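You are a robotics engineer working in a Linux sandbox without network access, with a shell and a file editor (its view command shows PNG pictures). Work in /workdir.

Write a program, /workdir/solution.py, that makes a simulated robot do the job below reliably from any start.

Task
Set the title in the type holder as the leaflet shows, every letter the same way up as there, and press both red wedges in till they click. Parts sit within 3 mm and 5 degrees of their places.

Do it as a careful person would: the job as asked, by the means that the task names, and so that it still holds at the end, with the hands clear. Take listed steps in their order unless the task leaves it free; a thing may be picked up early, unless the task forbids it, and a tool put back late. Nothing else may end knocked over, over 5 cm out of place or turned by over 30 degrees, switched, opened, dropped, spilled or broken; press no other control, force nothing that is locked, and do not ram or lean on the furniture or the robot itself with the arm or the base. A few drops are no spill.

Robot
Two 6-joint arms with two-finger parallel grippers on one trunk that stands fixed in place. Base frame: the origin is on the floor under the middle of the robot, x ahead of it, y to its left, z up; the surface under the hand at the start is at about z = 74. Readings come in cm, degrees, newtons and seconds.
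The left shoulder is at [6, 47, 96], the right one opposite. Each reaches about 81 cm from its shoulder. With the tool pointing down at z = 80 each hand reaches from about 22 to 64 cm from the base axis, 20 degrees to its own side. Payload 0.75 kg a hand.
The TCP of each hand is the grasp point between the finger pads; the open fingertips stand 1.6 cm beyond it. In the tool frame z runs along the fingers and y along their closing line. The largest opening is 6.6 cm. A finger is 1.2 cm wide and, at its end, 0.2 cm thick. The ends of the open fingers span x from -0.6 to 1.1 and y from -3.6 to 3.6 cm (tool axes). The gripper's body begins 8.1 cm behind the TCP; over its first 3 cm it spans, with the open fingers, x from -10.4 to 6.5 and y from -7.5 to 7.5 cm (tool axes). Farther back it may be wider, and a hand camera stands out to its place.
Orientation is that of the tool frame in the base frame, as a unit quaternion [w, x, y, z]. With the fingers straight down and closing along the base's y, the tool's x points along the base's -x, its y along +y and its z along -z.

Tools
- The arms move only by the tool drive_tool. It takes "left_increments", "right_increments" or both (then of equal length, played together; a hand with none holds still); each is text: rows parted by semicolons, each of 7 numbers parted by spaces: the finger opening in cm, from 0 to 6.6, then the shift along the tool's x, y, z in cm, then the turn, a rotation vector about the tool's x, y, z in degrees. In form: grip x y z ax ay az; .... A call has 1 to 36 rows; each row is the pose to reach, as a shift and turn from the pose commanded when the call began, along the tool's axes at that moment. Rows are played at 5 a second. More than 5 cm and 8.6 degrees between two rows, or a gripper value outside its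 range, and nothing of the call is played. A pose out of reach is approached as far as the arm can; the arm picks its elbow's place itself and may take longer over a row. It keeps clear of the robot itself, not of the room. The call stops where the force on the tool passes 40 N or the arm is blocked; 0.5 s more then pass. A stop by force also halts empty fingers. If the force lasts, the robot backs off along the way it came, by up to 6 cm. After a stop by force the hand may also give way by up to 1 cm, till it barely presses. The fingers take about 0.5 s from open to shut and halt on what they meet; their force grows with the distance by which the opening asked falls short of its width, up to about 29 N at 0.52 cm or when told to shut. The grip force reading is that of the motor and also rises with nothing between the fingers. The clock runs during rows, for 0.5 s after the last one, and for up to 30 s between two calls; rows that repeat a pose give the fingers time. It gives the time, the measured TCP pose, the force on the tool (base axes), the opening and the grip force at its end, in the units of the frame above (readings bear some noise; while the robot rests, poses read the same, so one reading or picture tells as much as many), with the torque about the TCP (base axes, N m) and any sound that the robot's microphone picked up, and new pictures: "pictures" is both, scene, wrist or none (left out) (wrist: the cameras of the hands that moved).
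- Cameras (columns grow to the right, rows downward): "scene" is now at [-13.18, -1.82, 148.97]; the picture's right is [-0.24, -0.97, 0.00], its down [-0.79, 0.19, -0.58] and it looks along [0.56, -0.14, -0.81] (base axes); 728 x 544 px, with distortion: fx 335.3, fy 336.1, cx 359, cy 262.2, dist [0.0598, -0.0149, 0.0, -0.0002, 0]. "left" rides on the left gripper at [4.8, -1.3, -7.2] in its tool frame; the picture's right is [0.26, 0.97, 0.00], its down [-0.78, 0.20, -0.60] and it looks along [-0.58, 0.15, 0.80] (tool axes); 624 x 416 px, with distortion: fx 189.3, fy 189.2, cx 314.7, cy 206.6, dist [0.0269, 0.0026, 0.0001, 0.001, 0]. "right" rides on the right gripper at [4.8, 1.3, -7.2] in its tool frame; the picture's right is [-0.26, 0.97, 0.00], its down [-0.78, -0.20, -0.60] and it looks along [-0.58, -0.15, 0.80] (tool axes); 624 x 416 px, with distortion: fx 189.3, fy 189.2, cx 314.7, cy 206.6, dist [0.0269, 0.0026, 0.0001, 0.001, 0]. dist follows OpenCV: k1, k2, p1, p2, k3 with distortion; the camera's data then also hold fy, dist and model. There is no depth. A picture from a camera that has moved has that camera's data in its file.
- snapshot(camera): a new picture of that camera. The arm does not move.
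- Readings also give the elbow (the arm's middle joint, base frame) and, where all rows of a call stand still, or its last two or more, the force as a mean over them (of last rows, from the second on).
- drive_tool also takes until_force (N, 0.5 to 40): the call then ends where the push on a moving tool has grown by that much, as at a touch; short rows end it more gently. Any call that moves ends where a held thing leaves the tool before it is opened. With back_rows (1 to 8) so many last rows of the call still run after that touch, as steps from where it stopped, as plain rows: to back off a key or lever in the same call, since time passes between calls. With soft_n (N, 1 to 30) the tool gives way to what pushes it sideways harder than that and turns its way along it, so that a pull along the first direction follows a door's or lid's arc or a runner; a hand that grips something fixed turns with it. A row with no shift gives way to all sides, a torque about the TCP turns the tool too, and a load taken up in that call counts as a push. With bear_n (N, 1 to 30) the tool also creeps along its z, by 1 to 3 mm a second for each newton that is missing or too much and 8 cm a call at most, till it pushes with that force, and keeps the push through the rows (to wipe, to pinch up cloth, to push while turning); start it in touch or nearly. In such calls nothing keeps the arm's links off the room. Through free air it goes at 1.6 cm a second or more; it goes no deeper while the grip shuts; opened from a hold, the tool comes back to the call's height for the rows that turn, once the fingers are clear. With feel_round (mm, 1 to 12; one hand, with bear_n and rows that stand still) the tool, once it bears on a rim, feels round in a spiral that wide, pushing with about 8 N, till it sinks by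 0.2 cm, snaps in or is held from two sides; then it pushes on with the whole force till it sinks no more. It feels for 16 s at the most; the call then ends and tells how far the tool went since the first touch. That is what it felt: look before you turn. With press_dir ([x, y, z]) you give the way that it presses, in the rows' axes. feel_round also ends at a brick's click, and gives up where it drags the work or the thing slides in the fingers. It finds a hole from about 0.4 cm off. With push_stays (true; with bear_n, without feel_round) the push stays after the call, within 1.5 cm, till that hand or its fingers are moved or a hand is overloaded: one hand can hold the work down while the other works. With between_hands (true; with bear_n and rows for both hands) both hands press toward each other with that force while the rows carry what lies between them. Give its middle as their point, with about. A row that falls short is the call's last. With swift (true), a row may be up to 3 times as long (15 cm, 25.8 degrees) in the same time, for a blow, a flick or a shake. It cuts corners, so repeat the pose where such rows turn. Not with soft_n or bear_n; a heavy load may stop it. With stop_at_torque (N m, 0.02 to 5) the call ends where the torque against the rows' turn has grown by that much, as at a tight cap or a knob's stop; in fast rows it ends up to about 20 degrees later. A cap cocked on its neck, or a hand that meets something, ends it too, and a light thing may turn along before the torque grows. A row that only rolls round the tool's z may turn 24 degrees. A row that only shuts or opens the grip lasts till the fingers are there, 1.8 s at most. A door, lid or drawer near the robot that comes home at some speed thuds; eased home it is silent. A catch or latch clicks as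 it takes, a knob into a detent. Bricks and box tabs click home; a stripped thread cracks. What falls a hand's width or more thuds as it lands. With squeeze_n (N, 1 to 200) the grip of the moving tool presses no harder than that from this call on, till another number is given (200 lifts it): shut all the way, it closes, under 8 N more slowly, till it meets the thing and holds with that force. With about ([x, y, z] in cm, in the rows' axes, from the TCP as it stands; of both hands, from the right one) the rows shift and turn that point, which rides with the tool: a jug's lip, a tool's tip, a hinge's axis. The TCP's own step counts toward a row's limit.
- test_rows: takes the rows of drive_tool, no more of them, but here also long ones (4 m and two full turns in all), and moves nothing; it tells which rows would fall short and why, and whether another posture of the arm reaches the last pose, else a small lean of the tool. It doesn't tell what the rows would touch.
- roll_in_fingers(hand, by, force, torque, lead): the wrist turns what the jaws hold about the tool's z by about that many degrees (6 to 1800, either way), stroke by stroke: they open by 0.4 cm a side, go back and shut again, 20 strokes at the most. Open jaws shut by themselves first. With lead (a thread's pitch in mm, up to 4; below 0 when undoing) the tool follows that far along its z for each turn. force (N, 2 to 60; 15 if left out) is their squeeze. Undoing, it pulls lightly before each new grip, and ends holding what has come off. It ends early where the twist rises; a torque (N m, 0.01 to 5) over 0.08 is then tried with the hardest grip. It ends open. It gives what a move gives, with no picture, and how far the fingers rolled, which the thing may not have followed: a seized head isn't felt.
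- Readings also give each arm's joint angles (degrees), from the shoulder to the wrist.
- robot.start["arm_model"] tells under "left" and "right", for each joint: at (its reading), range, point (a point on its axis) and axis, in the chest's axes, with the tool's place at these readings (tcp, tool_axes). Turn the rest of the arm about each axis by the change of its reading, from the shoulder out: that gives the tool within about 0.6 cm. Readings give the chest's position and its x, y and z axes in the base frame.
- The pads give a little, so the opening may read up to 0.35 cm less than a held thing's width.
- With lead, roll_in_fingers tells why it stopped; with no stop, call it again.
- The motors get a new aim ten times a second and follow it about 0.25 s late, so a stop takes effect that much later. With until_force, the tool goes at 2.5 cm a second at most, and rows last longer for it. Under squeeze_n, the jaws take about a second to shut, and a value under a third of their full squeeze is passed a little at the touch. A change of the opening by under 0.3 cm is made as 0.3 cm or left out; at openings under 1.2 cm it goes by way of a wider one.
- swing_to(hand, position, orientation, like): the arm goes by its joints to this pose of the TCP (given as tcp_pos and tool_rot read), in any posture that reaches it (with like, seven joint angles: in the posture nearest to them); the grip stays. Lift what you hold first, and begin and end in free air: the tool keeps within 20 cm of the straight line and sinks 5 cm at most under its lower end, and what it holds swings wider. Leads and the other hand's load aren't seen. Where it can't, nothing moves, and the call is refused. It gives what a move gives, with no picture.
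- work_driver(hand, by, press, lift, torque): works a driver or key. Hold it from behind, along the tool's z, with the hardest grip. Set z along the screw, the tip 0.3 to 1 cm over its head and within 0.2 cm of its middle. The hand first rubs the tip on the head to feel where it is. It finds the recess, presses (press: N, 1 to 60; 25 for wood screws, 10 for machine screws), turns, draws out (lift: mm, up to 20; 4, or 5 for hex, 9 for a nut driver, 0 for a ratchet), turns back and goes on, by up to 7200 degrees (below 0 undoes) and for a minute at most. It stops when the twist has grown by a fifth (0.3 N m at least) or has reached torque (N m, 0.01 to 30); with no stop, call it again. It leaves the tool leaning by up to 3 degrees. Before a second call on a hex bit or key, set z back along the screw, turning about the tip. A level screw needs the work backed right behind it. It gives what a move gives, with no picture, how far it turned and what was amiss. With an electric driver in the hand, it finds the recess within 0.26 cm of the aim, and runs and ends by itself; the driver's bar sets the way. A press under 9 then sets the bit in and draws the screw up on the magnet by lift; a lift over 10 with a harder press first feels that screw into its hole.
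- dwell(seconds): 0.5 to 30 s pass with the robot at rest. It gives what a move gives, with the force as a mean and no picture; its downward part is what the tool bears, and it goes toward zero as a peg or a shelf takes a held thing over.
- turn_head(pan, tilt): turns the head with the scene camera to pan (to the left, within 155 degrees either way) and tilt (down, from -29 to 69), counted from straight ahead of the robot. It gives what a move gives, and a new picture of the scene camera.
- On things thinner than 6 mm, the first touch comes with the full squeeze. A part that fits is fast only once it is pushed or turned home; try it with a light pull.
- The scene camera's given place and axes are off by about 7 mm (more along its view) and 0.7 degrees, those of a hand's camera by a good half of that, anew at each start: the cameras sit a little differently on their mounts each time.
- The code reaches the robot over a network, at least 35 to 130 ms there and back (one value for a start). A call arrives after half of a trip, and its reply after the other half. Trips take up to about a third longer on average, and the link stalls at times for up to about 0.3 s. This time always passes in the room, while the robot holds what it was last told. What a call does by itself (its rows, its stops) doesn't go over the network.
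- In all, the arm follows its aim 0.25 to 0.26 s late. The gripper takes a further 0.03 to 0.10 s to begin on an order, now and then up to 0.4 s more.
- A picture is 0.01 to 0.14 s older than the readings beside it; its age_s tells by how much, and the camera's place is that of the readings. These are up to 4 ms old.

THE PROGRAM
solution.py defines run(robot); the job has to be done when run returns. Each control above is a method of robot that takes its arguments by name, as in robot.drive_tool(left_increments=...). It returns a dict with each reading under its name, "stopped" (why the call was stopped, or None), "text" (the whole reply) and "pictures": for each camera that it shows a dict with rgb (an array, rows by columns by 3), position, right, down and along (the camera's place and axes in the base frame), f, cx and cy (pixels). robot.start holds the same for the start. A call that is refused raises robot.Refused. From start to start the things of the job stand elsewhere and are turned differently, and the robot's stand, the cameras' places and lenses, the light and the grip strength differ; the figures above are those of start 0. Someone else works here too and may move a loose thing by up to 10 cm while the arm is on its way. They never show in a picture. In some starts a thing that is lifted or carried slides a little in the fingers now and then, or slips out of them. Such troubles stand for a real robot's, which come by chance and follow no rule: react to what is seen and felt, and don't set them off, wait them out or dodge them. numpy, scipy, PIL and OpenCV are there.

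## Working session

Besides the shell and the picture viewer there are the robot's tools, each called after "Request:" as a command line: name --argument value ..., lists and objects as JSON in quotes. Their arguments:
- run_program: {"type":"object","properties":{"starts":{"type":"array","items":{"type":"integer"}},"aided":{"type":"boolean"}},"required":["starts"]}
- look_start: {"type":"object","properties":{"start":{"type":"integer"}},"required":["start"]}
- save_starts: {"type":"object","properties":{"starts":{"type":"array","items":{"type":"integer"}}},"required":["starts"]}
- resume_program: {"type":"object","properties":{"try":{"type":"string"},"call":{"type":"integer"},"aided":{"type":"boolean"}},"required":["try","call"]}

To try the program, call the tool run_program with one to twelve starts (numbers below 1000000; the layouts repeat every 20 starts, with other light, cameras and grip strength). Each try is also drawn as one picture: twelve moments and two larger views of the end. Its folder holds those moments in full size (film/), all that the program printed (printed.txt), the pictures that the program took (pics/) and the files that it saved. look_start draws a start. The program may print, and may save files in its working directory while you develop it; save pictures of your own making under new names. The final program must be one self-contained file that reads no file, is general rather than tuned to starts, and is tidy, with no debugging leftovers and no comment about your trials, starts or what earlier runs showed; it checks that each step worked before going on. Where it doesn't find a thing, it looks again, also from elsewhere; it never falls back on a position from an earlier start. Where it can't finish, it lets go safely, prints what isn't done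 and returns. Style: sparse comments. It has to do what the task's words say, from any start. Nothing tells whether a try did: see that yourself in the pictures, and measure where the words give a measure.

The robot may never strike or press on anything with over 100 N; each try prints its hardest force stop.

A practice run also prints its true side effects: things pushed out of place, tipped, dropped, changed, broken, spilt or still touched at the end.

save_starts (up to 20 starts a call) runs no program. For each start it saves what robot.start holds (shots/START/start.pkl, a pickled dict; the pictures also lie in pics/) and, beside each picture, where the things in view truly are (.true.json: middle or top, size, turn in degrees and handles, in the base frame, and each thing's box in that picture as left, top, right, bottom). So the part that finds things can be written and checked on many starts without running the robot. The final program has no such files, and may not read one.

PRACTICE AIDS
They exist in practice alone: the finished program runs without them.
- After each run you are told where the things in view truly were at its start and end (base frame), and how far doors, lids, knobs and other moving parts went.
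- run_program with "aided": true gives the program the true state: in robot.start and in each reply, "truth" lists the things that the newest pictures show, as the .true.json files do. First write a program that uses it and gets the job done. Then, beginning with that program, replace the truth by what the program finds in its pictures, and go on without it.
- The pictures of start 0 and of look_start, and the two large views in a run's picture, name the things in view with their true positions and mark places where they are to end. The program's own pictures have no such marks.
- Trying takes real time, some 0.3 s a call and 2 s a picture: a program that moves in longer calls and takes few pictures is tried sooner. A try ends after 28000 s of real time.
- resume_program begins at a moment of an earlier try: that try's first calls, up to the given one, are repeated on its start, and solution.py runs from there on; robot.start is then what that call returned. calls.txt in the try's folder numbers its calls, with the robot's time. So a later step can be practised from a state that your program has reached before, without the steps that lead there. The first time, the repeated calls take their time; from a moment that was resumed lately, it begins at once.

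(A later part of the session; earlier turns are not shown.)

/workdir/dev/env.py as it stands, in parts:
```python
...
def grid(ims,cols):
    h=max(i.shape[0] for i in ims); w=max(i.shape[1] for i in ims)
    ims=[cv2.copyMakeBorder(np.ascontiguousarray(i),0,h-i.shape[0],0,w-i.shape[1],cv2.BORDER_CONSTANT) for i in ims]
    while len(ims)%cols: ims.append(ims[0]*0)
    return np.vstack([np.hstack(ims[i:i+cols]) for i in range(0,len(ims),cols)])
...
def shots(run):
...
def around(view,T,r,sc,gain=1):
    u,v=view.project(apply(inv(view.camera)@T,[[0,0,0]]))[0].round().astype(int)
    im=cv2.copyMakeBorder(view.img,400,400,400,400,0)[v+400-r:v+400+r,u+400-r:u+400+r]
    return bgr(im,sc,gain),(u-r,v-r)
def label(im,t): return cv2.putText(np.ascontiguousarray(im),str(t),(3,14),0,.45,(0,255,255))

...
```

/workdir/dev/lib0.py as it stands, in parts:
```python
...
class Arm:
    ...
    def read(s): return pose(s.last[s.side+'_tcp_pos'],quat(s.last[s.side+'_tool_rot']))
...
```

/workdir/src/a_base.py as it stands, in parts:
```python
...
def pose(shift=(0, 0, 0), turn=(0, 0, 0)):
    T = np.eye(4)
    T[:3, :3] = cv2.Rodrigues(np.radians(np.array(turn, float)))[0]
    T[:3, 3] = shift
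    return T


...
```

Request:
run_program --starts '[0,10,11]' --aided true

```text
start 0: the program ran to its end; ended at 837 s after 387 calls; force stops 0; side effects: none; picture: runs/015_start0/film.png
truly, at the start (base frame, cm): brass letter middle [35.1, -27.0, 76.0], turned -79.0 degrees; brass letter middle [47.5, 19.2, 76.0], turned -101.0 degrees; brass letter middle [44.5, -19.1, 76.0], turned 9.0 degrees; brass letter middle [51.2, 12.0, 76.0], turned -110.0 degrees; brass letter middle [40.8, 14.7, 76.0], turned -105.0 degrees; brass letter middle [39.2, -20.1, 76.0], turned -76.0 degrees; type spacer middle [46.0, 13.4, 75.7], turned 169.0 degrees; brass letter middle [34.0, -21.1, 76.0], turned -77.0 degrees; brass letter middle [52.7, 17.8, 76.0], turned -105.0 degrees; brass letter middle [45.6, -25.0, 76.0], turned -74.0 degrees; brass letter middle [40.3, -26.0, 76.0], turned 13.0 degrees; type spacer middle [42.3, 20.5, 75.7], turned -105.0 degrees; locking wedge middle [57.8, 16.5, 76.4], turned -109.0 degrees; locking wedge middle [50.9, -24.0, 76.4], turned -79.0 degrees; type galley middle [42.4, -22.5, 74.4], turned -79.0 degrees; type galley middle [49.3, 15.6, 74.4], turned -105.0 degrees
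truly, at the end (base frame, cm): brass letter middle [52.7, -9.5, 76.1], turned -90.0 degrees; brass letter middle [48.3, -1.6, 76.1], turned -90.0 degrees; brass letter middle [52.7, -5.5, 76.1], turned -90.0 degrees; brass letter middle [52.7, -3.5, 76.1], turned -90.0 degrees; brass letter middle [48.3, -5.9, 76.1], turned -90.0 degrees; brass letter middle [52.7, -0.1, 76.1], turned -90.0 degrees; type spacer middle [48.3, 0.1, 75.8], turned 90.0 degrees; brass letter middle [48.3, -7.9, 76.1], turned -90.0 degrees; brass letter middle [52.7, -1.8, 76.1], turned -90.0 degrees; brass letter middle [48.3, -3.9, 76.1], turned -90.0 degrees; brass letter middle [52.7, -7.6, 76.1], turned -90.0 degrees; type spacer middle [48.3, -9.7, 75.8], turned -90.0 degrees; locking wedge middle [52.7, 1.7, 76.6], turned -90.0 degrees; locking wedge middle [48.3, 1.7, 76.6], turned 89.0 degrees; type galley middle [42.4, -22.5, 74.4], turned -79.0 degrees; guide block middle [53.0, -40.2, 78.3], turned 0.0 degrees
done

start 10: the program ran to its end; ended at 1430 s after 640 calls; force stops 0; side effects: none; picture: runs/015_start10/film.png
truly, at the start (base frame, cm): brass letter middle [41.6, -27.6, 76.0], turned -94.0 degrees; brass letter middle [43.6, 19.7, 76.0], turned -77.0 degrees; brass letter middle [52.7, -22.4, 76.0], turned -6.0 degrees; brass letter middle [49.8, 14.6, 76.0], turned -86.0 degrees; brass letter middle [39.2, 13.0, 76.0], turned -81.0 degrees; brass letter middle [47.3, -22.0, 76.0], turned -91.0 degrees; type spacer middle [44.5, 13.8, 75.7], turned -167.0 degrees; brass letter middle [42.1, -21.7, 76.0], turned -92.0 degrees; brass letter middle [48.9, 20.5, 76.0], turned -81.0 degrees; brass letter middle [52.3, -28.4, 76.0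], turned -89.0 degrees; brass letter middle [46.9, -28.0, 76.0], turned -2.0 degrees; type spacer middle [38.3, 18.9, 75.7], turned -81.0 degrees; locking wedge middle [54.2, 21.3, 76.4], turned -85.0 degrees; locking wedge middle [57.6, -28.8, 76.4], turned -94.0 degrees; type galley middle [49.8, -25.2, 74.4], turned -94.0 degrees; guide block middle [53.0, -40.2, 78.3], turned 0.0 degrees
truly, at the end (base frame, cm): brass letter middle [52.7, -9.5, 76.1], turned -90.0 degrees; brass letter middle [52.7, -5.5, 76.1], turned -90.0 degrees; brass letter middle [52.7, -3.5, 76.1], turned -90.0 degrees; brass letter middle [48.3, -5.9, 76.1], turned -90.0 degrees; type spacer middle [48.3, -9.7, 75.8], turned -90.0 degrees; brass letter middle [48.3, -7.9, 76.1], turned -90.0 degrees; brass letter middle [52.7, -1.8, 76.1], turned -90.0 degrees; brass letter middle [48.3, -3.9, 76.1], turned -90.0 degrees; brass letter middle [52.7, -7.6, 76.1], turned -90.0 degrees; locking wedge middle [38.5, -6.5, 74.7], turned -91.0 degrees; type galley middle [49.8, -25.2, 74.4], turned -94.0 degrees; guide block middle [53.0, -40.2, 78.3], turned 0.0 degrees; type galley middle [46.7, 17.1, 74.4], turned -81.0 degrees; slat rest middle [53.0, -44.0, 74.4], turned 0.0 degrees; die plate middle [53.0, -47.8, 75.1], turned 0.0 degrees; leaflet middle [79.7, -5.5, 87.3], turned -87.0 degrees
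crash the wedge could not be set

start 11: the program ran to its end; ended at 940 s after 359 calls; force stops 0; side effects: none; picture: runs/015_start11/film.png
truly, at the start (base frame, cm): brass letter middle [45.4, -26.2, 76.0], turned -95.0 degrees; brass letter middle [43.0, 19.7, 76.0], turned -72.0 degrees; brass letter middle [56.6, -21.1, 76.0], turned -7.0 degrees; brass letter middle [49.7, 15.2, 76.0], turned -81.0 degrees; brass letter middle [39.3, 12.5, 76.0], turned -76.0 degrees; brass letter middle [51.2, -20.7, 76.0], turned -92.0 degrees; type spacer middle [44.5, 13.9, 75.7], turned -162.0 degrees; brass letter middle [45.9, -20.2, 76.0], turned -93.0 degrees; brass letter middle [48.2, 21.0, 76.0], turned -76.0 degrees; brass letter middle [56.1, -27.1, 76.0], turned -90.0 degrees; brass letter middle [50.7, -26.6, 76.0], turned -3.0 degrees; type spacer middle [37.8, 18.4, 75.7], turned -76.0 degrees; locking wedge middle [53.3, 22.3, 76.4], turned -80.0 degrees; locking wedge middle [61.3, -27.6, 76.4], turned -95.0 degrees; type galley middle [46.3, 17.4, 74.4], turned -76.0 degrees; punch pin middle [55.2, -81.9, 77.2], turned -90.0 degrees
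truly, at the end (base frame, cm): brass letter middle [52.7, -9.5, 76.1], turned -90.0 degrees; brass letter middle [43.0, 19.7, 76.0], turned -72.0 degrees; brass letter middle [52.7, -5.5, 76.1], turned -90.0 degrees; brass letter middle [52.7, -3.5, 76.1], turned -90.0 degrees; brass letter middle [39.3, 12.5, 76.0], turned -76.0 degrees; brass letter middle [52.7, -0.1, 76.1], turned -90.0 degrees; type spacer middle [44.5, 13.9, 75.7], turned -162.0 degrees; brass letter middle [45.9, -20.2, 76.0], turned -93.0 degrees; brass letter middle [52.7, -1.8, 76.1], turned -90.0 degrees; brass letter middle [56.1, -27.1, 76.0], turned -90.0 degrees; brass letter middle [52.7, -7.6, 76.1], turned -90.0 degrees; type spacer middle [37.8, 18.4, 75.7], turned -76.0 degrees; locking wedge middle [52.7, 1.7, 76.6], turned -90.0 degrees; locking wedge middle [61.3, -27.6, 76.4], turned -95.0 degrees; guide block middle [53.0, -40.2, 78.3], turned 0.0 degrees; type galley middle [46.3, 17.4, 74.4], turned -76.0 degrees
crash no wedge can be found and reached
```

```bash
cd /workdir && for s in 0 10 11; do echo == $s; grep -E 'PLAN|TROUBLE|INSPECT|SET|!!|relocated|CHECKPOINT prep' runs/015_start$s/log.txt | cut -c1-170 | head -70; done
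```

```text
== 0
CHECKPOINT prep 81.5
PLAN 0.7 P(-15.2 -23.1 0.81 11 q0.85) <P ('right', -90, 30)> P(2.2 -5.1 0.92 0 q0.00)
  SET P(2.2 -5.3 1.08 1 q0.81) [-0.02  0.19  0.17 -0.24 -0.6   0.77]
PLAN 1.1 O(-10.0 -22.1 0.80 106 q0.86) <O ('right', -90, 30)> O(2.2 -2.9 0.92 0 q0.00)
  SET O(2.1 -3.6 0.86 0 q0.80) [-0.05 -0.05 -0.03 -0.62 -0.49  0.16]
PLAN 1.1 C(-5.9 -15.1 0.85 100 q0.73) <C ('right', -90, 30)> C(2.2 -1.1 0.92 0 q0.00)
  SET C(2.2 -1.5 1.43 1 q0.79) [ 0.03  0.01  0.53 -0.3  -0.79  1.17]
TROUBLE not confirmed
  INSPECT C [ 2.19 -1.65] C(2.1 -1.4 0.90 1 q0.66)
PLAN 3.8 K(0.7 16.2 0.76 -20 q0.73) <K ('left', 90, 30)> K(-11.0 0.0 0.00 0 q0.00)
PLAN 0.4 K(-10.6 -0.1 -0.01 0 q0.81) <K ('right', -90, 30)> K(2.2 1.0 0.92 0 q0.00)
  SET K(2.2 0.4 0.88 -0 q0.85) [-0.03 -0.05 -0.03 -0.64  0.12 -0.38]
PLAN 2.2 E(2.2 22.1 0.72 -15 q0.82) <E ('left', 90, 35)> E(2.2 2.6 0.92 0 q0.00)
  SET E(2.1 2.3 0.63 1 q0.81) [-0.05  0.1  -0.29  0.02 -0.31  0.74]
PLAN 1.5 T(-11.3 -16.1 0.82 14 q0.73) <T ('right', -90, 35)> T(2.2 4.5 0.92 0 q0.00)
  SET T(2.1 3.9 1.01 0 q0.65) [-0.04 -0.02  0.11  0.08 -0.68  0.41]
PLAN 1.0 wedge(7.2 20.7 0.79 -18 q0.94) <wedge ('left', 90, 30)> wedge(2.2 5.7 0.92 0 q0.00)
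   !! 393.9 ['heard: snap'] None []
  SET wedge(2.1 5.7 0.99 0 q0.80) [-0.07  0.24  0.09  0.67 -0.41  0.46]
PLAN 4.0 spacer(-8.2 24.6 0.83 -15 q0.91) <spacer ('left', 90, 24)> spacer(-12.0 5.0 0.00 0 q0.00)
PLAN 0.6 spacer(-11.9 5.0 -0.02 -1 q0.81) <spacer ('right', -90, 24)> spacer(-2.2 -5.3 0.92 0 q0.00)
  relocated [spacer(-11.8 5.1 -0.07 -0 q0.86)]
  SET spacer(-2.3 -5.7 0.81 0 q0.96) [-0.07  0.02 -0.09  0.54 -0.6   0.09]
PLAN 0.6 M(-16.3 -17.2 0.80 13 q0.79) <M ('right', -90, 30)> M(-2.2 -3.4 0.92 0 q0.00)
  SET M(-2.2 -3.9 1.10 0 q0.83) [ 0.   -0.01  0.19 -0.21  0.1   0.18]
PLAN 1.5 E(-9.8 18.8 0.64 -15 q0.73) <E ('left', 90, 35)> E(-2.2 -1.4 0.92 0 q0.00)
  SET E(-2.2 -1.9 0.80 0 q0.71) [ 0.    0.03 -0.09  0.57 -1.    0.25]
PLAN 1.6 M(-4.8 -20.9 0.89 16 q0.78) <M ('right', -90, 15)> M(-2.2 0.6 0.92 0 q0.00)
  SET M(-2.2 0.1 0.95 0 q0.80) [-0.05 -0.03  0.07  0.56  1.09  0.42]
PLAN 0.6 O(-3.1 23.3 0.73 -12 q0.86) <O ('left', 90, 30)> O(-2.2 2.8 0.92 0 q0.00)
  SET O(-2.2 2.4 0.95 -0 q0.64) [-0.02 -0.03  0.05 -0.77 -0.24 -0.06]
PLAN 1.4 spacer(-4.6 17.5 0.85 79 q0.84) <spacer ('left', 90, 24)> spacer(-2.2 4.6 0.92 0 q0.00)
  SET spacer(-2.1 4.3 1.56 -0 q0.93) [ 0.06  0.11  0.65 -0.43  0.43 -0.19]
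TROUBLE not confirmed
  INSPECT spacer [-2.19  4.16] spacer(-3.4 6.6 1.20 85 up[0.87 0.48 0.12] q0.24)
PLAN -90.9 spacer(-3.4 6.6 1.20 85 up[0.87 0.48 0.12] q0.24) <spacer ('right', 0, -48)> spacer(-11.0 0.0 0.00 -90 q0.00)
  relocated [spacer(-3.7 6.5 1.27 88 up[0.87 0.48 0.12] q0.11)]
TROUBLE not picked
  INSPECT spacer [15.66  5.59] None
  INSPECT spacer [-3.44  6.58] spacer(-2.2 4.3 0.85 -180 q0.65)
PLAN -98.2 spacer(-2.2 4.3 0.85 -180 q0.65) <spacer ('left', -90, 15)> spacer(-2.2 4.6 0.92 180 q0.00)
  relocated [spacer(-2.2 4.3 0.96 -180 q0.94)]
  SET spacer(-2.3 4.1 0.95 180 q0.95) [ -0.06  -0.04   0.04  -0.66   0.75 179.54]
PLAN 1.5 wedge(0.4 -20.0 0.81 11 q0.96) <wedge ('right', 90, 30)> wedge(-2.2 5.7 0.92 180 q0.00)
   !! 827.1 ['heard: snap'] None []
  SET wedge(-2.2 5.6 1.12 180 q0.90) [ -0.04   0.01   0.22   0.03   2.83 179.71]
== 10
CHECKPOINT prep 81.5
PLAN 0.8 P(-8.5 -23.7 0.80 -5 q0.83) <P ('right', -90, 24)> P(2.2 -5.1 0.92 0 q0.00)
  SET P(2.2 -5.5 0.97 0 q0.77) [-0.03  0.03  0.06 -0.01 -0.46  0.12]
PLAN 1.0 O(-3.2 -24.0 0.81 88 q0.85) <O ('right', -90, 30)> O(2.2 -3.1 0.92 0 q0.00)
  SET O(2.1 -3.3 1.03 -0 q0.68) [-0.05  0.26  0.13 -0.5  -0.72 -0.1 ]
PLAN 3.2 C(2.6 -18.3 0.96 85 q0.73) <C ('right', -90, 15)> C(2.2 -0.8 0.92 0 q0.00)
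  SET C(2.1 -1.5 1.17 0 q0.83) [-0.08  0.01  0.27 -1.14  0.15  0.15]
PLAN 3.7 K(-0.9 18.8 0.79 3 q0.72) <K ('left', 90, 30)> K(-12.0 5.0 0.00 0 q0.00)
PLAN 0.4 K(-11.7 4.8 -0.02 0 q0.82) <K ('right', -90, 30)> K(2.2 0.9 0.92 0 q0.00)
  SET K(2.1 0.5 0.76 -0 q0.71) [-0.06  0.05 -0.13 -1.56 -0.6  -0.44]
PLAN 2.4 E(-1.8 24.6 0.76 8 q0.94) <E ('left', 90, 35)> E(2.2 2.7 0.92 0 q0.00)
  SET E(2.1 2.3 0.83 -0 q0.85) [-0.03  0.12 -0.06  0.68 -1.   -0.17]
PLAN 4.4 T(-2.8 -18.0 0.84 -1 q0.80) <T ('right', 90, 24)> T(-12.0 -5.0 0.00 0 q0.00)
PLAN 1.3 T(-11.9 -4.8 -0.01 1 q0.85) <T ('left', 90, 35)> T(2.2 4.5 0.92 0 q0.00)
  SET T(2.1 3.9 0.93 -0 q0.61) [-0.06  0.05  0.03  1.03  0.05 -0.22]
PLAN 1.2 wedge(3.4 25.5 0.79 5 q0.95) <wedge ('left', 90, 35)> wedge(2.2 5.7 0.92 0 q0.00)
   !! 384.1 ['heard: snap'] None []
  SET wedge(2.2 5.7 1.93 0 q0.76) [ 0.    0.2   1.02  1.1  -0.01  0.26]
TROUBLE not confirmed
  INSPECT wedge [2.19 5.5 ] wedge(2.1 5.5 0.88 180 q0.51)
PLAN -98.0 wedge(2.1 5.5 0.88 180 q0.51) <wedge ('left', -90, 30)> wedge(2.2 5.7 0.92 180 q0.00)
  relocated [wedge(2.0 5.5 0.87 -180 q0.74)]
   !! 431.0 ['heard: pop'] None []
PLAN 1.1 wedge(-12.1 5.4 0.01 1 q0.84) <wedge ('left', 90, 30)> wedge(2.2 5.7 0.92 0 q0.00)
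   !! 570.8 ['heard: snap'] None []
  SET wedge(2.2 5.7 1.18 0 q0.84) [-0.02  0.21  0.27  0.39 -0.24  0.44]
PLAN 3.8 spacer(-6.2 17.9 0.84 102 q0.82) <spacer ('left', 90, 30)> spacer(-12.0 5.0 0.00 120 q0.00)
PLAN 0.9 spacer(-11.7 4.7 -0.05 120 q0.86) <spacer ('right', 90, 24)> spacer(-2.2 -5.3 0.92 180 q0.00)
  SET spacer(-2.2 -5.7 1.11 180 q0.93) [ -0.02   0.08   0.2    0.08  -1.69 179.84]
PLAN 1.4 M(-8.1 -17.7 0.84 -2 q0.79) <M ('right', -90, 15)> M(-2.2 -3.4 0.92 0 q0.00)
  SET M(-2.2 -3.8 1.04 0 q0.57) [-0.04  0.18  0.19  3.14  0.39  0.08]
PLAN 2.3 E(-11.4 16.9 0.71 9 q0.71) <E ('left', 90, 35)> E(-2.2 -1.3 0.92 0 q0.00)
  SET E(-2.2 -1.9 0.82 0 q0.77) [ 0.03  0.02 -0.08  0.81 -0.34  0.26]
PLAN 1.6 M(2.2 -24.4 0.78 1 q0.88) <M ('right', -90, 15)> M(-2.2 0.6 0.92 0 q0.00)
  SET M(-2.2 0.0 0.95 -0 q0.72) [-0.05 -0.07  0.05 -0.11  0.5  -0.33]
PLAN 0.9 O(-7.1 23.7 0.77 11 q0.92) <O ('left', 90, 30)> O(-2.2 2.8 0.92 0 q0.00)
  SET O(-2.2 2.4 1.06 0 q0.57) [ 0.01 -0.02  0.15 -0.5   0.13  0.14]
PLAN 1.4 spacer(-12.3 22.9 0.83 9 q0.90) <spacer ('left', 90, 24)> spacer(-2.2 4.6 0.92 0 q0.00)
  SET spacer(-2.1 4.1 1.57 0 q0.95) [ 0.04 -0.02  0.66 -0.1   0.59  0.05]
TROUBLE not confirmed
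  INSPECT spacer [-2.19  4.12] spacer(-4.2 7.4 2.56 -108 up[ 0.35 -0.46  0.81] q0.23)
PLAN -95.0 spacer(-4.2 7.4 2.56 -108 up[ 0.35 -0.46  0.81] q0.23) <spacer ('left', -90, 24)> spacer(-2.2 4.6 0.92 180 q0.00)
  relocated [spacer(-4.4 7.9 2.58 -106 up[ 0.35 -0.46  0.82] q0.66)]
TROUBLE not picked
  INSPECT spacer [-4.06  4.7 ] spacer(-2.2 4.3 0.83 0 q0.64)
PLAN -97.3 spacer(-2.2 4.3 0.83 0 q0.64) <spacer ('left', 90, 15)> spacer(-2.2 4.6 0.92 0 q0.00)
  relocated [spacer(-2.2 4.2 0.82 -0 q0.94)]
  SET spacer(-2.1 4.0 1.54 -0 q0.96) [ 0.05 -0.16  0.63  0.21  0.35 -0.28]
TROUBLE not confirmed
  INSPECT spacer [-2.19  4.1 ] spacer(-4.0 6.6 3.05 -92 up[ 0.17 -0.97  0.15] q0.21)
PLAN -90.3 spacer(-4.0 6.6 3.05 -92 up[ 0.17 -0.97  0.15] q0.21) <spacer ('left', -90, 30)> spacer(-12.0 -5.0 0.00 -120 up[ 0. -1.  0.] q0.00)
  relocated [spacer(-4.5 7.1 3.04 -88 up[ 0.17 -0.97  0.15] q0.17)]
TROUBLE not picked
  INSPECT spacer [-4.01  4.39] spacer(-2.2 4.2 0.89 0 q0.63)
PLAN -99.0 spacer(-2.2 4.2 0.89 0 q0.63) <spacer ('left', 90, 24)> spacer(-2.2 4.6 0.92 0 q0.00)
  relocated [spacer(-2.3 4.2 0.86 -0 q0.93)]
  SET spacer(-2.3 4.2 0.84 -0 q0.95) [-0.1   0.01 -0.06  0.08 -0.54 -0.1 ]
PLAN 4.0 wedge(7.4 -24.7 0.82 -4 q0.95) <wedge ('right', 90, 24)> wedge(-2.2 5.7 0.92 180 q0.00)
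   !! 1113.7 ['heard: snap'] None []
  SET wedge(-2.1 5.6 2.44 -179 q0.85) [   0.1     0.11    1.55   -1.38    0.84 -179.24]
TROUBLE not confirmed
  INSPECT wedge [-2.19  5.62] wedge(-2.1 5.2 1.67 -179 up[-0.04  0.89  0.46] q0.36)
PLAN -96.0 wedge(-2.1 5.2 1.67 -179 up[-0.04  0.89  0.46] q0.36) <wedge ('left', -90, 42)> wedge(-11.0 0.0 0.00 -30 q0.00)
  relocated [wedge(-2.2 5.2 1.64 -179 up[-0.04  0.89  0.46] q0.55)]
TROUBLE not picked
  INSPECT wedge [-2.19  5.75] wedge(-2.1 5.2 1.66 1 up[ 0.03 -0.89  0.45] q0.37)
PLAN -96.3 wedge(-2.1 5.2 1.66 1 up[ 0.03 -0.89  0.45] q0.37) <wedge ('left', 90, 42)> wedge(-11.0 0.0 0.00 -90 q0.00)
  relocated [wedge(-2.2 5.2 1.59 1 up[ 0.03 -0.9   0.44] q0.51)]
TROUBLE not picked
  INSPECT wedge [-2.29  5.72] wedge(-2.1 5.1 1.71 -179 up[-0.04  0.9   0.43] q0.38)
== 11
CHECKPOINT prep 85.8
PLAN 1.4 P(-4.9 -22.2 0.78 -6 q0.79) <P ('right', -90, 15)> P(2.2 -5.1 0.92 0 q0.00)
  SET P(2.2 -5.6 0.87 0 q0.80) [-0.   -0.05 -0.02 -0.05 -1.18  0.31]
PLAN 1.1 O(0.2 -22.7 0.76 86 q0.83) <O ('right', -90, 24)> O(2.2 -3.2 0.92 0 q0.00)
   !! 135.1 [] stopped in row 9 (right hand): the held thing left the tool; the commanded pose is now the measured one []
TROUBLE dropped at [  0.   -22.74   6.09] pick O
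PLAN 1.1 O(0.4 -22.8 0.79 85 q0.88) <O ('right', -90, 24)> O(2.2 -3.2 0.92 0 q0.00)
   !! 154.1 [] stopped in row 7 (right hand): the held thing left the tool; the commanded pose is now the measured one []
TROUBLE dropped at [  0.37 -22.85   5.81] pick O
PLAN 1.2 O(0.5 -22.9 0.79 91 q0.87) <O ('right', -90, 24)> O(2.2 -3.2 0.92 0 q0.00)
   !! 173.4 [] stopped in row 8 (right hand): the held thing left the tool; the commanded pose is now the measured one []
TROUBLE dropped at [  0.59 -23.03   6.07] pick O
PLAN 1.3 O(0.9 -23.1 0.81 105 q0.87) <O ('right', -90, 24)> O(2.2 -3.2 0.92 0 q0.00)
  SET O(2.2 -3.6 0.82 -0 q0.85) [-0.02  0.03 -0.09  0.02 -0.88 -0.23]
PLAN 3.9 C(6.0 -17.2 0.87 84 q0.74) <C ('right', 90, 30)> C(-12.0 -5.0 0.00 60 q0.00)
PLAN 0.8 C(-11.8 -5.1 0.05 60 q0.88) <C ('right', -90, 30)> C(2.2 -1.0 0.92 0 q0.00)
  SET C(2.2 -1.4 1.25 -0 q0.78) [ 0.06  0.06  0.34 -0.21 -0.35 -0.03]
PLAN 3.7 K(-0.9 19.5 0.75 9 q0.73) <K ('left', 90, 30)> K(-12.0 5.0 0.00 0 q0.00)
PLAN 0.5 K(-12.0 5.1 -0.04 -0 q0.79) <K ('right', -90, 30)> K(2.2 1.0 0.92 0 q0.00)
  SET K(2.2 0.5 0.94 -0 q0.87) [ 0.01 -0.02  0.03 -0.3   0.25 -0.16]
PLAN 3.9 E(-2.4 25.1 0.72 14 q0.89) <E ('left', 90, 30)> E(-12.0 5.0 0.00 0 q0.00)
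PLAN 0.6 E(-12.1 5.2 -0.14 0 q0.83) <E ('right', -90, 30)> E(2.2 2.7 0.92 0 q0.00)
  SET E(2.2 2.3 0.69 -0 q0.91) [-0.01  0.06 -0.21 -0.17 -0.96 -0.14]
PLAN 5.0 T(0.7 -16.7 0.71 -2 q0.79) <T ('right', 90, 24)> T(-12.0 -5.0 0.00 0 q0.00)
PLAN 1.8 T(-11.7 -5.1 -0.02 -1 q0.81) <T ('right', -90, 35)> T(2.2 4.4 0.92 0 q0.00)
  SET T(2.2 3.9 0.95 0 q0.68) [-0.01 -0.    0.04  0.15 -0.29  0.1 ]
PLAN 1.9 wedge(2.7 26.5 0.78 12 q0.92) <wedge ('left', 90, 35)> wedge(2.2 5.7 0.92 0 q0.00)
   !! 531.4 ['heard: snap'] None []
  SET wedge(2.2 5.7 2.18 0 q0.78) [0.05 0.24 1.28 0.24 0.36 0.09]
TROUBLE not confirmed
  INSPECT wedge [2.19 5.52] wedge(2.1 5.6 1.02 1 q0.45)
PLAN -97.1 wedge(2.1 5.6 1.02 1 q0.45) <wedge ('left', 90, 35)> wedge(2.2 5.7 0.92 0 q0.00)
  relocated [wedge(2.2 5.6 1.09 1 q0.57)]
TROUBLE not picked
  INSPECT wedge [2.04 5.65] wedge(2.4 5.3 0.77 -173 up[-0.76 -0.62 -0.17] q0.25)
PLAN -86.2 wedge(2.4 5.3 0.77 -173 up[-0.76 -0.62 -0.17] q0.25) <wedge ('right', -90, 3)> wedge(-11.0 0.0 0.00 150 up[-1.  0.  0.] q0.00)
  relocated [wedge(1.6 5.6 0.84 -171 up[-0.76 -0.62 -0.17] q0.24)]
TROUBLE not picked
  INSPECT wedge [1.83 6.01] wedge(2.1 5.5 0.95 1 q0.47)
PLAN -96.9 wedge(2.1 5.5 0.95 1 q0.47) <wedge ('left', 90, 30)> wedge(2.2 5.7 0.92 0 q0.00)
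  relocated [wedge(2.3 5.7 1.01 -0 q0.34)]
TROUBLE not picked
  INSPECT wedge [2.12 5.75] wedge(2.6 5.8 1.65 1 up[ 0.99  0.13 -0.06] q0.33)
PLAN -89.5 wedge(2.6 5.8 1.65 1 up[ 0.99  0.13 -0.06] q0.33) <wedge ('left', 90, 30)> wedge(-11.0 0.0 0.00 -30 up[1. 0. 0.] q0.00)
  relocated [wedge(2.1 5.7 1.60 0 up[ 0.99  0.14 -0.06] q0.35)]
TROUBLE not picked
  INSPECT wedge [1.92 5.78] wedge(2.1 5.5 0.99 -179 q0.45)
PLAN -96.9 wedge(2.1 5.5 0.99 -179 q0.45) <wedge ('left', -90, 35)> wedge(2.2 5.7 0.92 180 q0.00)
  relocated [wedge(2.2 5.6 1.01 -179 q0.44)]
TROUBLE not picked
  INSPECT wedge [2.01 5.66] wedge(1.9 5.3 0.90 2 up[-0.74  0.67 -0.1 ] q0.25)
  INSPECT wedge [2.13 5.52] None
```

```bash
cd /workdir && awk '/PLAN 1.1 O\(0.2/,/SET O/' runs/015_start11/log.txt | cut -c1-190 | head -70; grep -c PLAN runs/01[25]*/log.txt; grep -E "left the tool|dropped" runs/01[2345]*/log.txt | cut -c1-150
```

```text
PLAN 1.1 O(0.2 -22.7 0.76 86 q0.83) <O ('right', -90, 24)> O(2.2 -3.2 0.92 0 q0.00)
   mv r t126 [  1.03 -22.75   8.58] err [-0.06 -0.07 -0.4 ] 0.4 F [2.3, 1.4, 0.6] g 3.86
   mv r t127 [  1.02 -22.75   6.58] err [0.15 0.06 0.23] 0.6 F [0.6, 0.0, 1.4] g 3.86
  seen [O(0.2 -22.7 0.74 88 q0.89)]
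   mv r t129 [  1.04 -22.7    5.07] err [ 0.26 -0.12  0.27] 0.2 F [-6.6, -2.5, 0.9] g 3.86
   creep [-0.27  0.13 -1.31] err [0.23 0.07 0.11] F [ 1.7 -0.5  2. ]
   creep [-0.16 -0.05 -0.56] err [-0.02  0.02  0.03] F [1.1 0.  2.3]
  gripped 2.48 [0.04 0.08 0.  ]
   !! 135.1 [] stopped in row 9 (right hand): the held thing left the tool; the commanded pose is now the measured one []
TROUBLE dropped at [  0.   -22.74   6.09] pick O
   mv r t140 [  0.01 -26.76  11.  ] err [0.47 0.27 1.31] 2.0 F [5.0, 0.6, -1.9] g 6.6
  seen [O(0.4 -22.8 0.79 85 q0.88), M(5.6 -23.1 0.78 0 q0.84), T(0.7 -16.7 0.84 -1 q0.77), C(6.0 -17.2 0.89 83 q0.77), M(-4.6 -16.2 0.77 -3 q0.68), wedge(10.6 -23.6 0.80 -4 q0.69)]
PLAN 1.1 O(0.4 -22.8 0.79 85 q0.88) <O ('right', -90, 24)> O(2.2 -3.2 0.92 0 q0.00)
   mv r t145 [  1.22 -22.9    8.62] err [-0.08  0.03  0.72] 0.6 F [-6.1, -2.2, 0.5] g 3.8
   mv r t146 [  1.21 -22.9    6.62] err [ 0.4  -0.01  0.58] 1.0 F [-4.9, -1.1, 0.4] g 3.8
  seen [O(0.4 -22.8 0.76 87 q0.90)]
   mv r t148 [  1.24 -22.87   5.09] err [ 0.01 -0.07  0.1 ] 0.1 F [-6.9, -2.1, 0.6] g 3.8
   creep [-0.02  0.07 -1.14] err [0.16 0.02 0.09] F [-6.2 -3.5  1.1]
   creep [-0.11 -0.01 -0.54] err [0.04 0.   0.01] F [-3.5 -1.7  1.6]
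  gripped 2.48 [0.1  0.03 0.  ]
   !! 154.1 [] stopped in row 7 (right hand): the held thing left the tool; the commanded pose is now the measured one []
TROUBLE dropped at [  0.37 -22.85   5.81] pick O
   mv r t159 [  0.38 -26.88  11.  ] err [0.27 0.07 0.37] 0.4 F [5.5, 1.6, -1.5] g 6.6
  seen [O(0.5 -22.9 0.79 91 q0.87), T(0.7 -16.7 0.83 -2 q0.76), C(6.0 -17.2 0.88 83 q0.76), M(5.6 -23.1 0.78 0 q0.82), M(-4.6 -16.2 0.76 -3 q0.67), wedge(10.6 -23.6 0.76 -5 q0.64)]
PLAN 1.2 O(0.5 -22.9 0.79 91 q0.87) <O ('right', -90, 24)> O(2.2 -3.2 0.92 0 q0.00)
   mv r t164 [  1.41 -22.88   8.62] err [-0.1  -0.03 -0.14] 0.5 F [-7.7, -2.8, 0.3] g 3.8
   mv r t166 [  1.4  -22.88   6.62] err [0.11 0.04 0.09] 0.3 F [0.5, -0.2, 0.7] g 3.8
  seen [O(0.6 -22.9 0.74 93 q0.89), M(5.6 -23.1 0.77 0 q0.80)]
   mv r t167 [  1.44 -22.84   5.07] err [ 0.12 -0.11 -0.04] 0.3 F [-7.6, -2.6, 1.4] g 3.8
   creep [-0.12  0.11 -1.  ] err [0.25 0.09 0.24] F [-3.2 -0.1  1.2]
   creep [-0.18 -0.06 -0.69] err [-0.1  -0.01 -0.2 ] F [-7.4 -3.3  1.2]
  gripped 2.48 [ 0.01  0.06 -0.24]
   !! 173.4 [] stopped in row 8 (right hand): the held thing left the tool; the commanded pose is now the measured one []
TROUBLE dropped at [  0.59 -23.03   6.07] pick O
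   mv r t178 [  0.6  -27.05  11.  ] err [-0.19  0.09  0.01] 0.1 F [4.7, 1.2, -1.6] g 6.6
  seen [O(0.9 -23.1 0.81 105 q0.87), M(5.6 -23.1 0.72 -0 q0.83), T(0.7 -16.7 0.85 -2 q0.74), C(6.0 -17.2 0.87 84 q0.74), M(-4.6 -16.2 0.79 -3 q0.65), wedge(10.7 -23.6 0.80 -3 q0.65)]
PLAN 1.3 O(0.9 -23.1 0.81 105 q0.87) <O ('right', -90, 24)> O(2.2 -3.2 0.92 0 q0.00)
   mv r t184 [  1.7  -22.9    8.64] err [ 0.01 -0.11  0.11] 0.5 F [-6.7, -3.0, 0.0] g 3.8
   mv r t186 [  1.7  -22.9    6.64] err [0.13 0.05 0.06] 0.5 F [0.3, 0.1, 1.0] g 3.8
  seen [O(0.9 -23.1 0.74 107 q0.91), M(5.6 -23.1 0.78 -0 q0.80)]
   mv r t188 [  1.69 -22.85   5.07] err [-0.12 -0.13 -0.19] 0.5 F [-3.9, -1.8, 1.1] g 3.8
   creep [ 0.12  0.13 -0.86] err [ 0.06 -0.02  0.03] F [-0.5 -0.3  1.1]
   creep [-0.04  0.02 -0.48] err [-0.01  0.03  0.03] F [-2.  -1.3  1.8]
  gripped 2.48 [-0.09  0.02 -0.01]
   mv r t194 [  1.6  -22.84   8.02] err [-0.08 -0.09 -0.58] 0.8 F [0.6, 0.2, -3.9] g 2.48
  held [-0.03 -0.05  0.03  0.3  -0.06 -0.24] 0.92
   mv r t199 [ 2.25 -4.02  8.03] err [ 0.01 -0.18 -0.34] 0.5 F [7.6, 3.9, -3.0] g 2.48
   mv r t201 [ 2.24 -4.01  6.55] err [0.16 0.02 0.17] 0.2 F [1.8, 1.0, 0.0] g 2.48
  held [-0.02 -0.04  0.06  0.16 -0.05 -0.13] 0.86
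  holder [ 0.04 -0.09  0.1  -0.35 -0.28  0.05] 0.76 3.0
   mv r t203 [ 2.25 -4.06  5.79] err [0.21 0.04 0.3 ] 0.3 F [1.5, 1.1, 0.3] g 2.48
   creep [-0.23 -0.03 -0.85] err [ 0.08 -0.11  0.17] F [ 0.2  0.5 -0.1]
   creep [-0.08  0.11 -0.75] err [-0.06 -0.11 -0.29] F [-1.7 -1.1  0.8]
  enter [-0.09 -0.11  0.57] False [-1.7 -1.1  0.8]
   creep [ 0.09  0.11 -0.57] err [-0.05  0.04  0.12] F [ 1.4  0.7 -0.2]
  enter [-0.04  0.08  0.13] False [ 1.4  0.7 -0.2]
   creep [ 0.  -0.5  0. ] err [-0.01  0.23 -0.22] F [2.2 2.6 2.4]
   creep [ 0.  -0.5  0. ] err [-0.05  0.4  -0.01] F [-1.   1.4  0.5]
  in at [-0.07 -0.02 -0.02] [-1.   1.4  0.5]
   mv r t213 [ 2.12 -4.33  6.81] err [-0.07 -0.06 -0.03] 0.2 F [1.4, 0.1, -2.5] g 3.17
  holder [ 0.02 -0.01  0.06 -0.07 -0.06  0.06] 0.70 0.3
  SET O(2.2 -3.6 0.82 -0 q0.85) [-0.02  0.03 -0.09  0.02 -0.88 -0.23]
runs/012_start1/log.txt:20
runs/012_start2/log.txt:0
runs/012_start4/log.txt:19
runs/012_start5/log.txt:2
runs/012_start6/log.txt:29
runs/012_start7/log.txt:0
runs/015_start0/log.txt:18
runs/015_start10/log.txt:42
runs/015_start11/log.txt:19
runs/012_start1/log.txt:   !! 211.3 [] stopped in row 7 (right hand): the held thing left the tool; the commanded pose is now the measured one []
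runs/012_start1/log.txt:TROUBLE dropped at [-7.13 -3.12  5.6 ] insert C
runs/012_start1/log.txt:   !! 582.5 [] stopped in row 7 (left hand): the held thing left the tool; the commanded pose is now the measured one []
runs/012_start1/log.txt:TROUBLE dropped at [-2.85 17.83  5.36] pick E
runs/012_start4/log.txt:   !! 244.4 [] stopped in row 7 (right hand): the held thing left the tool; the commanded pose is now the measured one []
runs/012_start4/log.txt:TROUBLE dropped at [-11.84   5.02   3.99] pick K
runs/012_start5/log.txt:   !! 102.8 [] stopped in row 14 (right hand): the held thing left the tool; the commanded pose is now the measured one []
runs/012_start5/log.txt:TROUBLE dropped at [ 2.25 -5.26  5.74] insert P
runs/012_start5/log.txt:   !! 117.3 [] stopped in row 8 (right hand): the held thing left the tool; the commanded pose is now the measured one []
runs/012_start5/log.txt:TROUBLE dropped at [ 0.44 -6.65  5.43] pick P
runs/013_start7/log.txt:   !! 374.8 [] stopped in row 7 (left hand): the held thing left the tool; the commanded pose is now the measured one []
runs/015_start11/log.txt:   !! 135.1 [] stopped in row 9 (right hand): the held thing left the tool; the commanded pose is now the measured one []
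runs/015_start11/log.txt:TROUBLE dropped at [  0.   -22.74   6.09] pick O
runs/015_start11/log.txt:   !! 154.1 [] stopped in row 7 (right hand): the held thing left the tool; the commanded pose is now the measured one []
runs/015_start11/log.txt:TROUBLE dropped at [  0.37 -22.85   5.81] pick O
runs/015_start11/log.txt:   !! 173.4 [] stopped in row 8 (right hand): the held thing left the tool; the commanded pose is now the measured one []
runs/015_start11/log.txt:TROUBLE dropped at [  0.59 -23.03   6.07] pick O
```

```bash
cd /workdir && cat > dev/s2.py <<'E'
# s2.py run tag x y z r scale cols [max] : crops round a point for shots with the tag
exec(open('dev/env.py').read())
S=shots(sys.argv[1]); p=[float(a) for a in sys.argv[3:6]]; r=int(sys.argv[6]); sc=float(sys.argv[7])
I=[i for i,v in enumerate(S) if v.tag==sys.argv[2]] if not sys.argv[2][0].isdigit() else [int(i) for i in sys.argv[2].split(',')]
print(I)
cv2.imwrite('v/a.png',grid([label(around(S[i],pose(p),r,sc,1.2)[0],'%d %s'%(i,S[i].tag)) for i in I[:int(sys.argv[9]) if len(sys.argv)>9 else 99]],int(sys.argv[8])))
E
export OMP_NUM_THREADS=1; python3 dev/s2.py 015_start10 circle 0 5 2 55 2.2 4 8
```

```text
[57, 58, 59, 60, 101, 102, 103, 104, 107, 108, 109, 110, 115, 116, 117, 118, 121, 122, 123, 124, 133, 134, 135, 136, 139, 140, 141, 142, 145, 146, 147, 148, 154, 155, 156, 157]
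```

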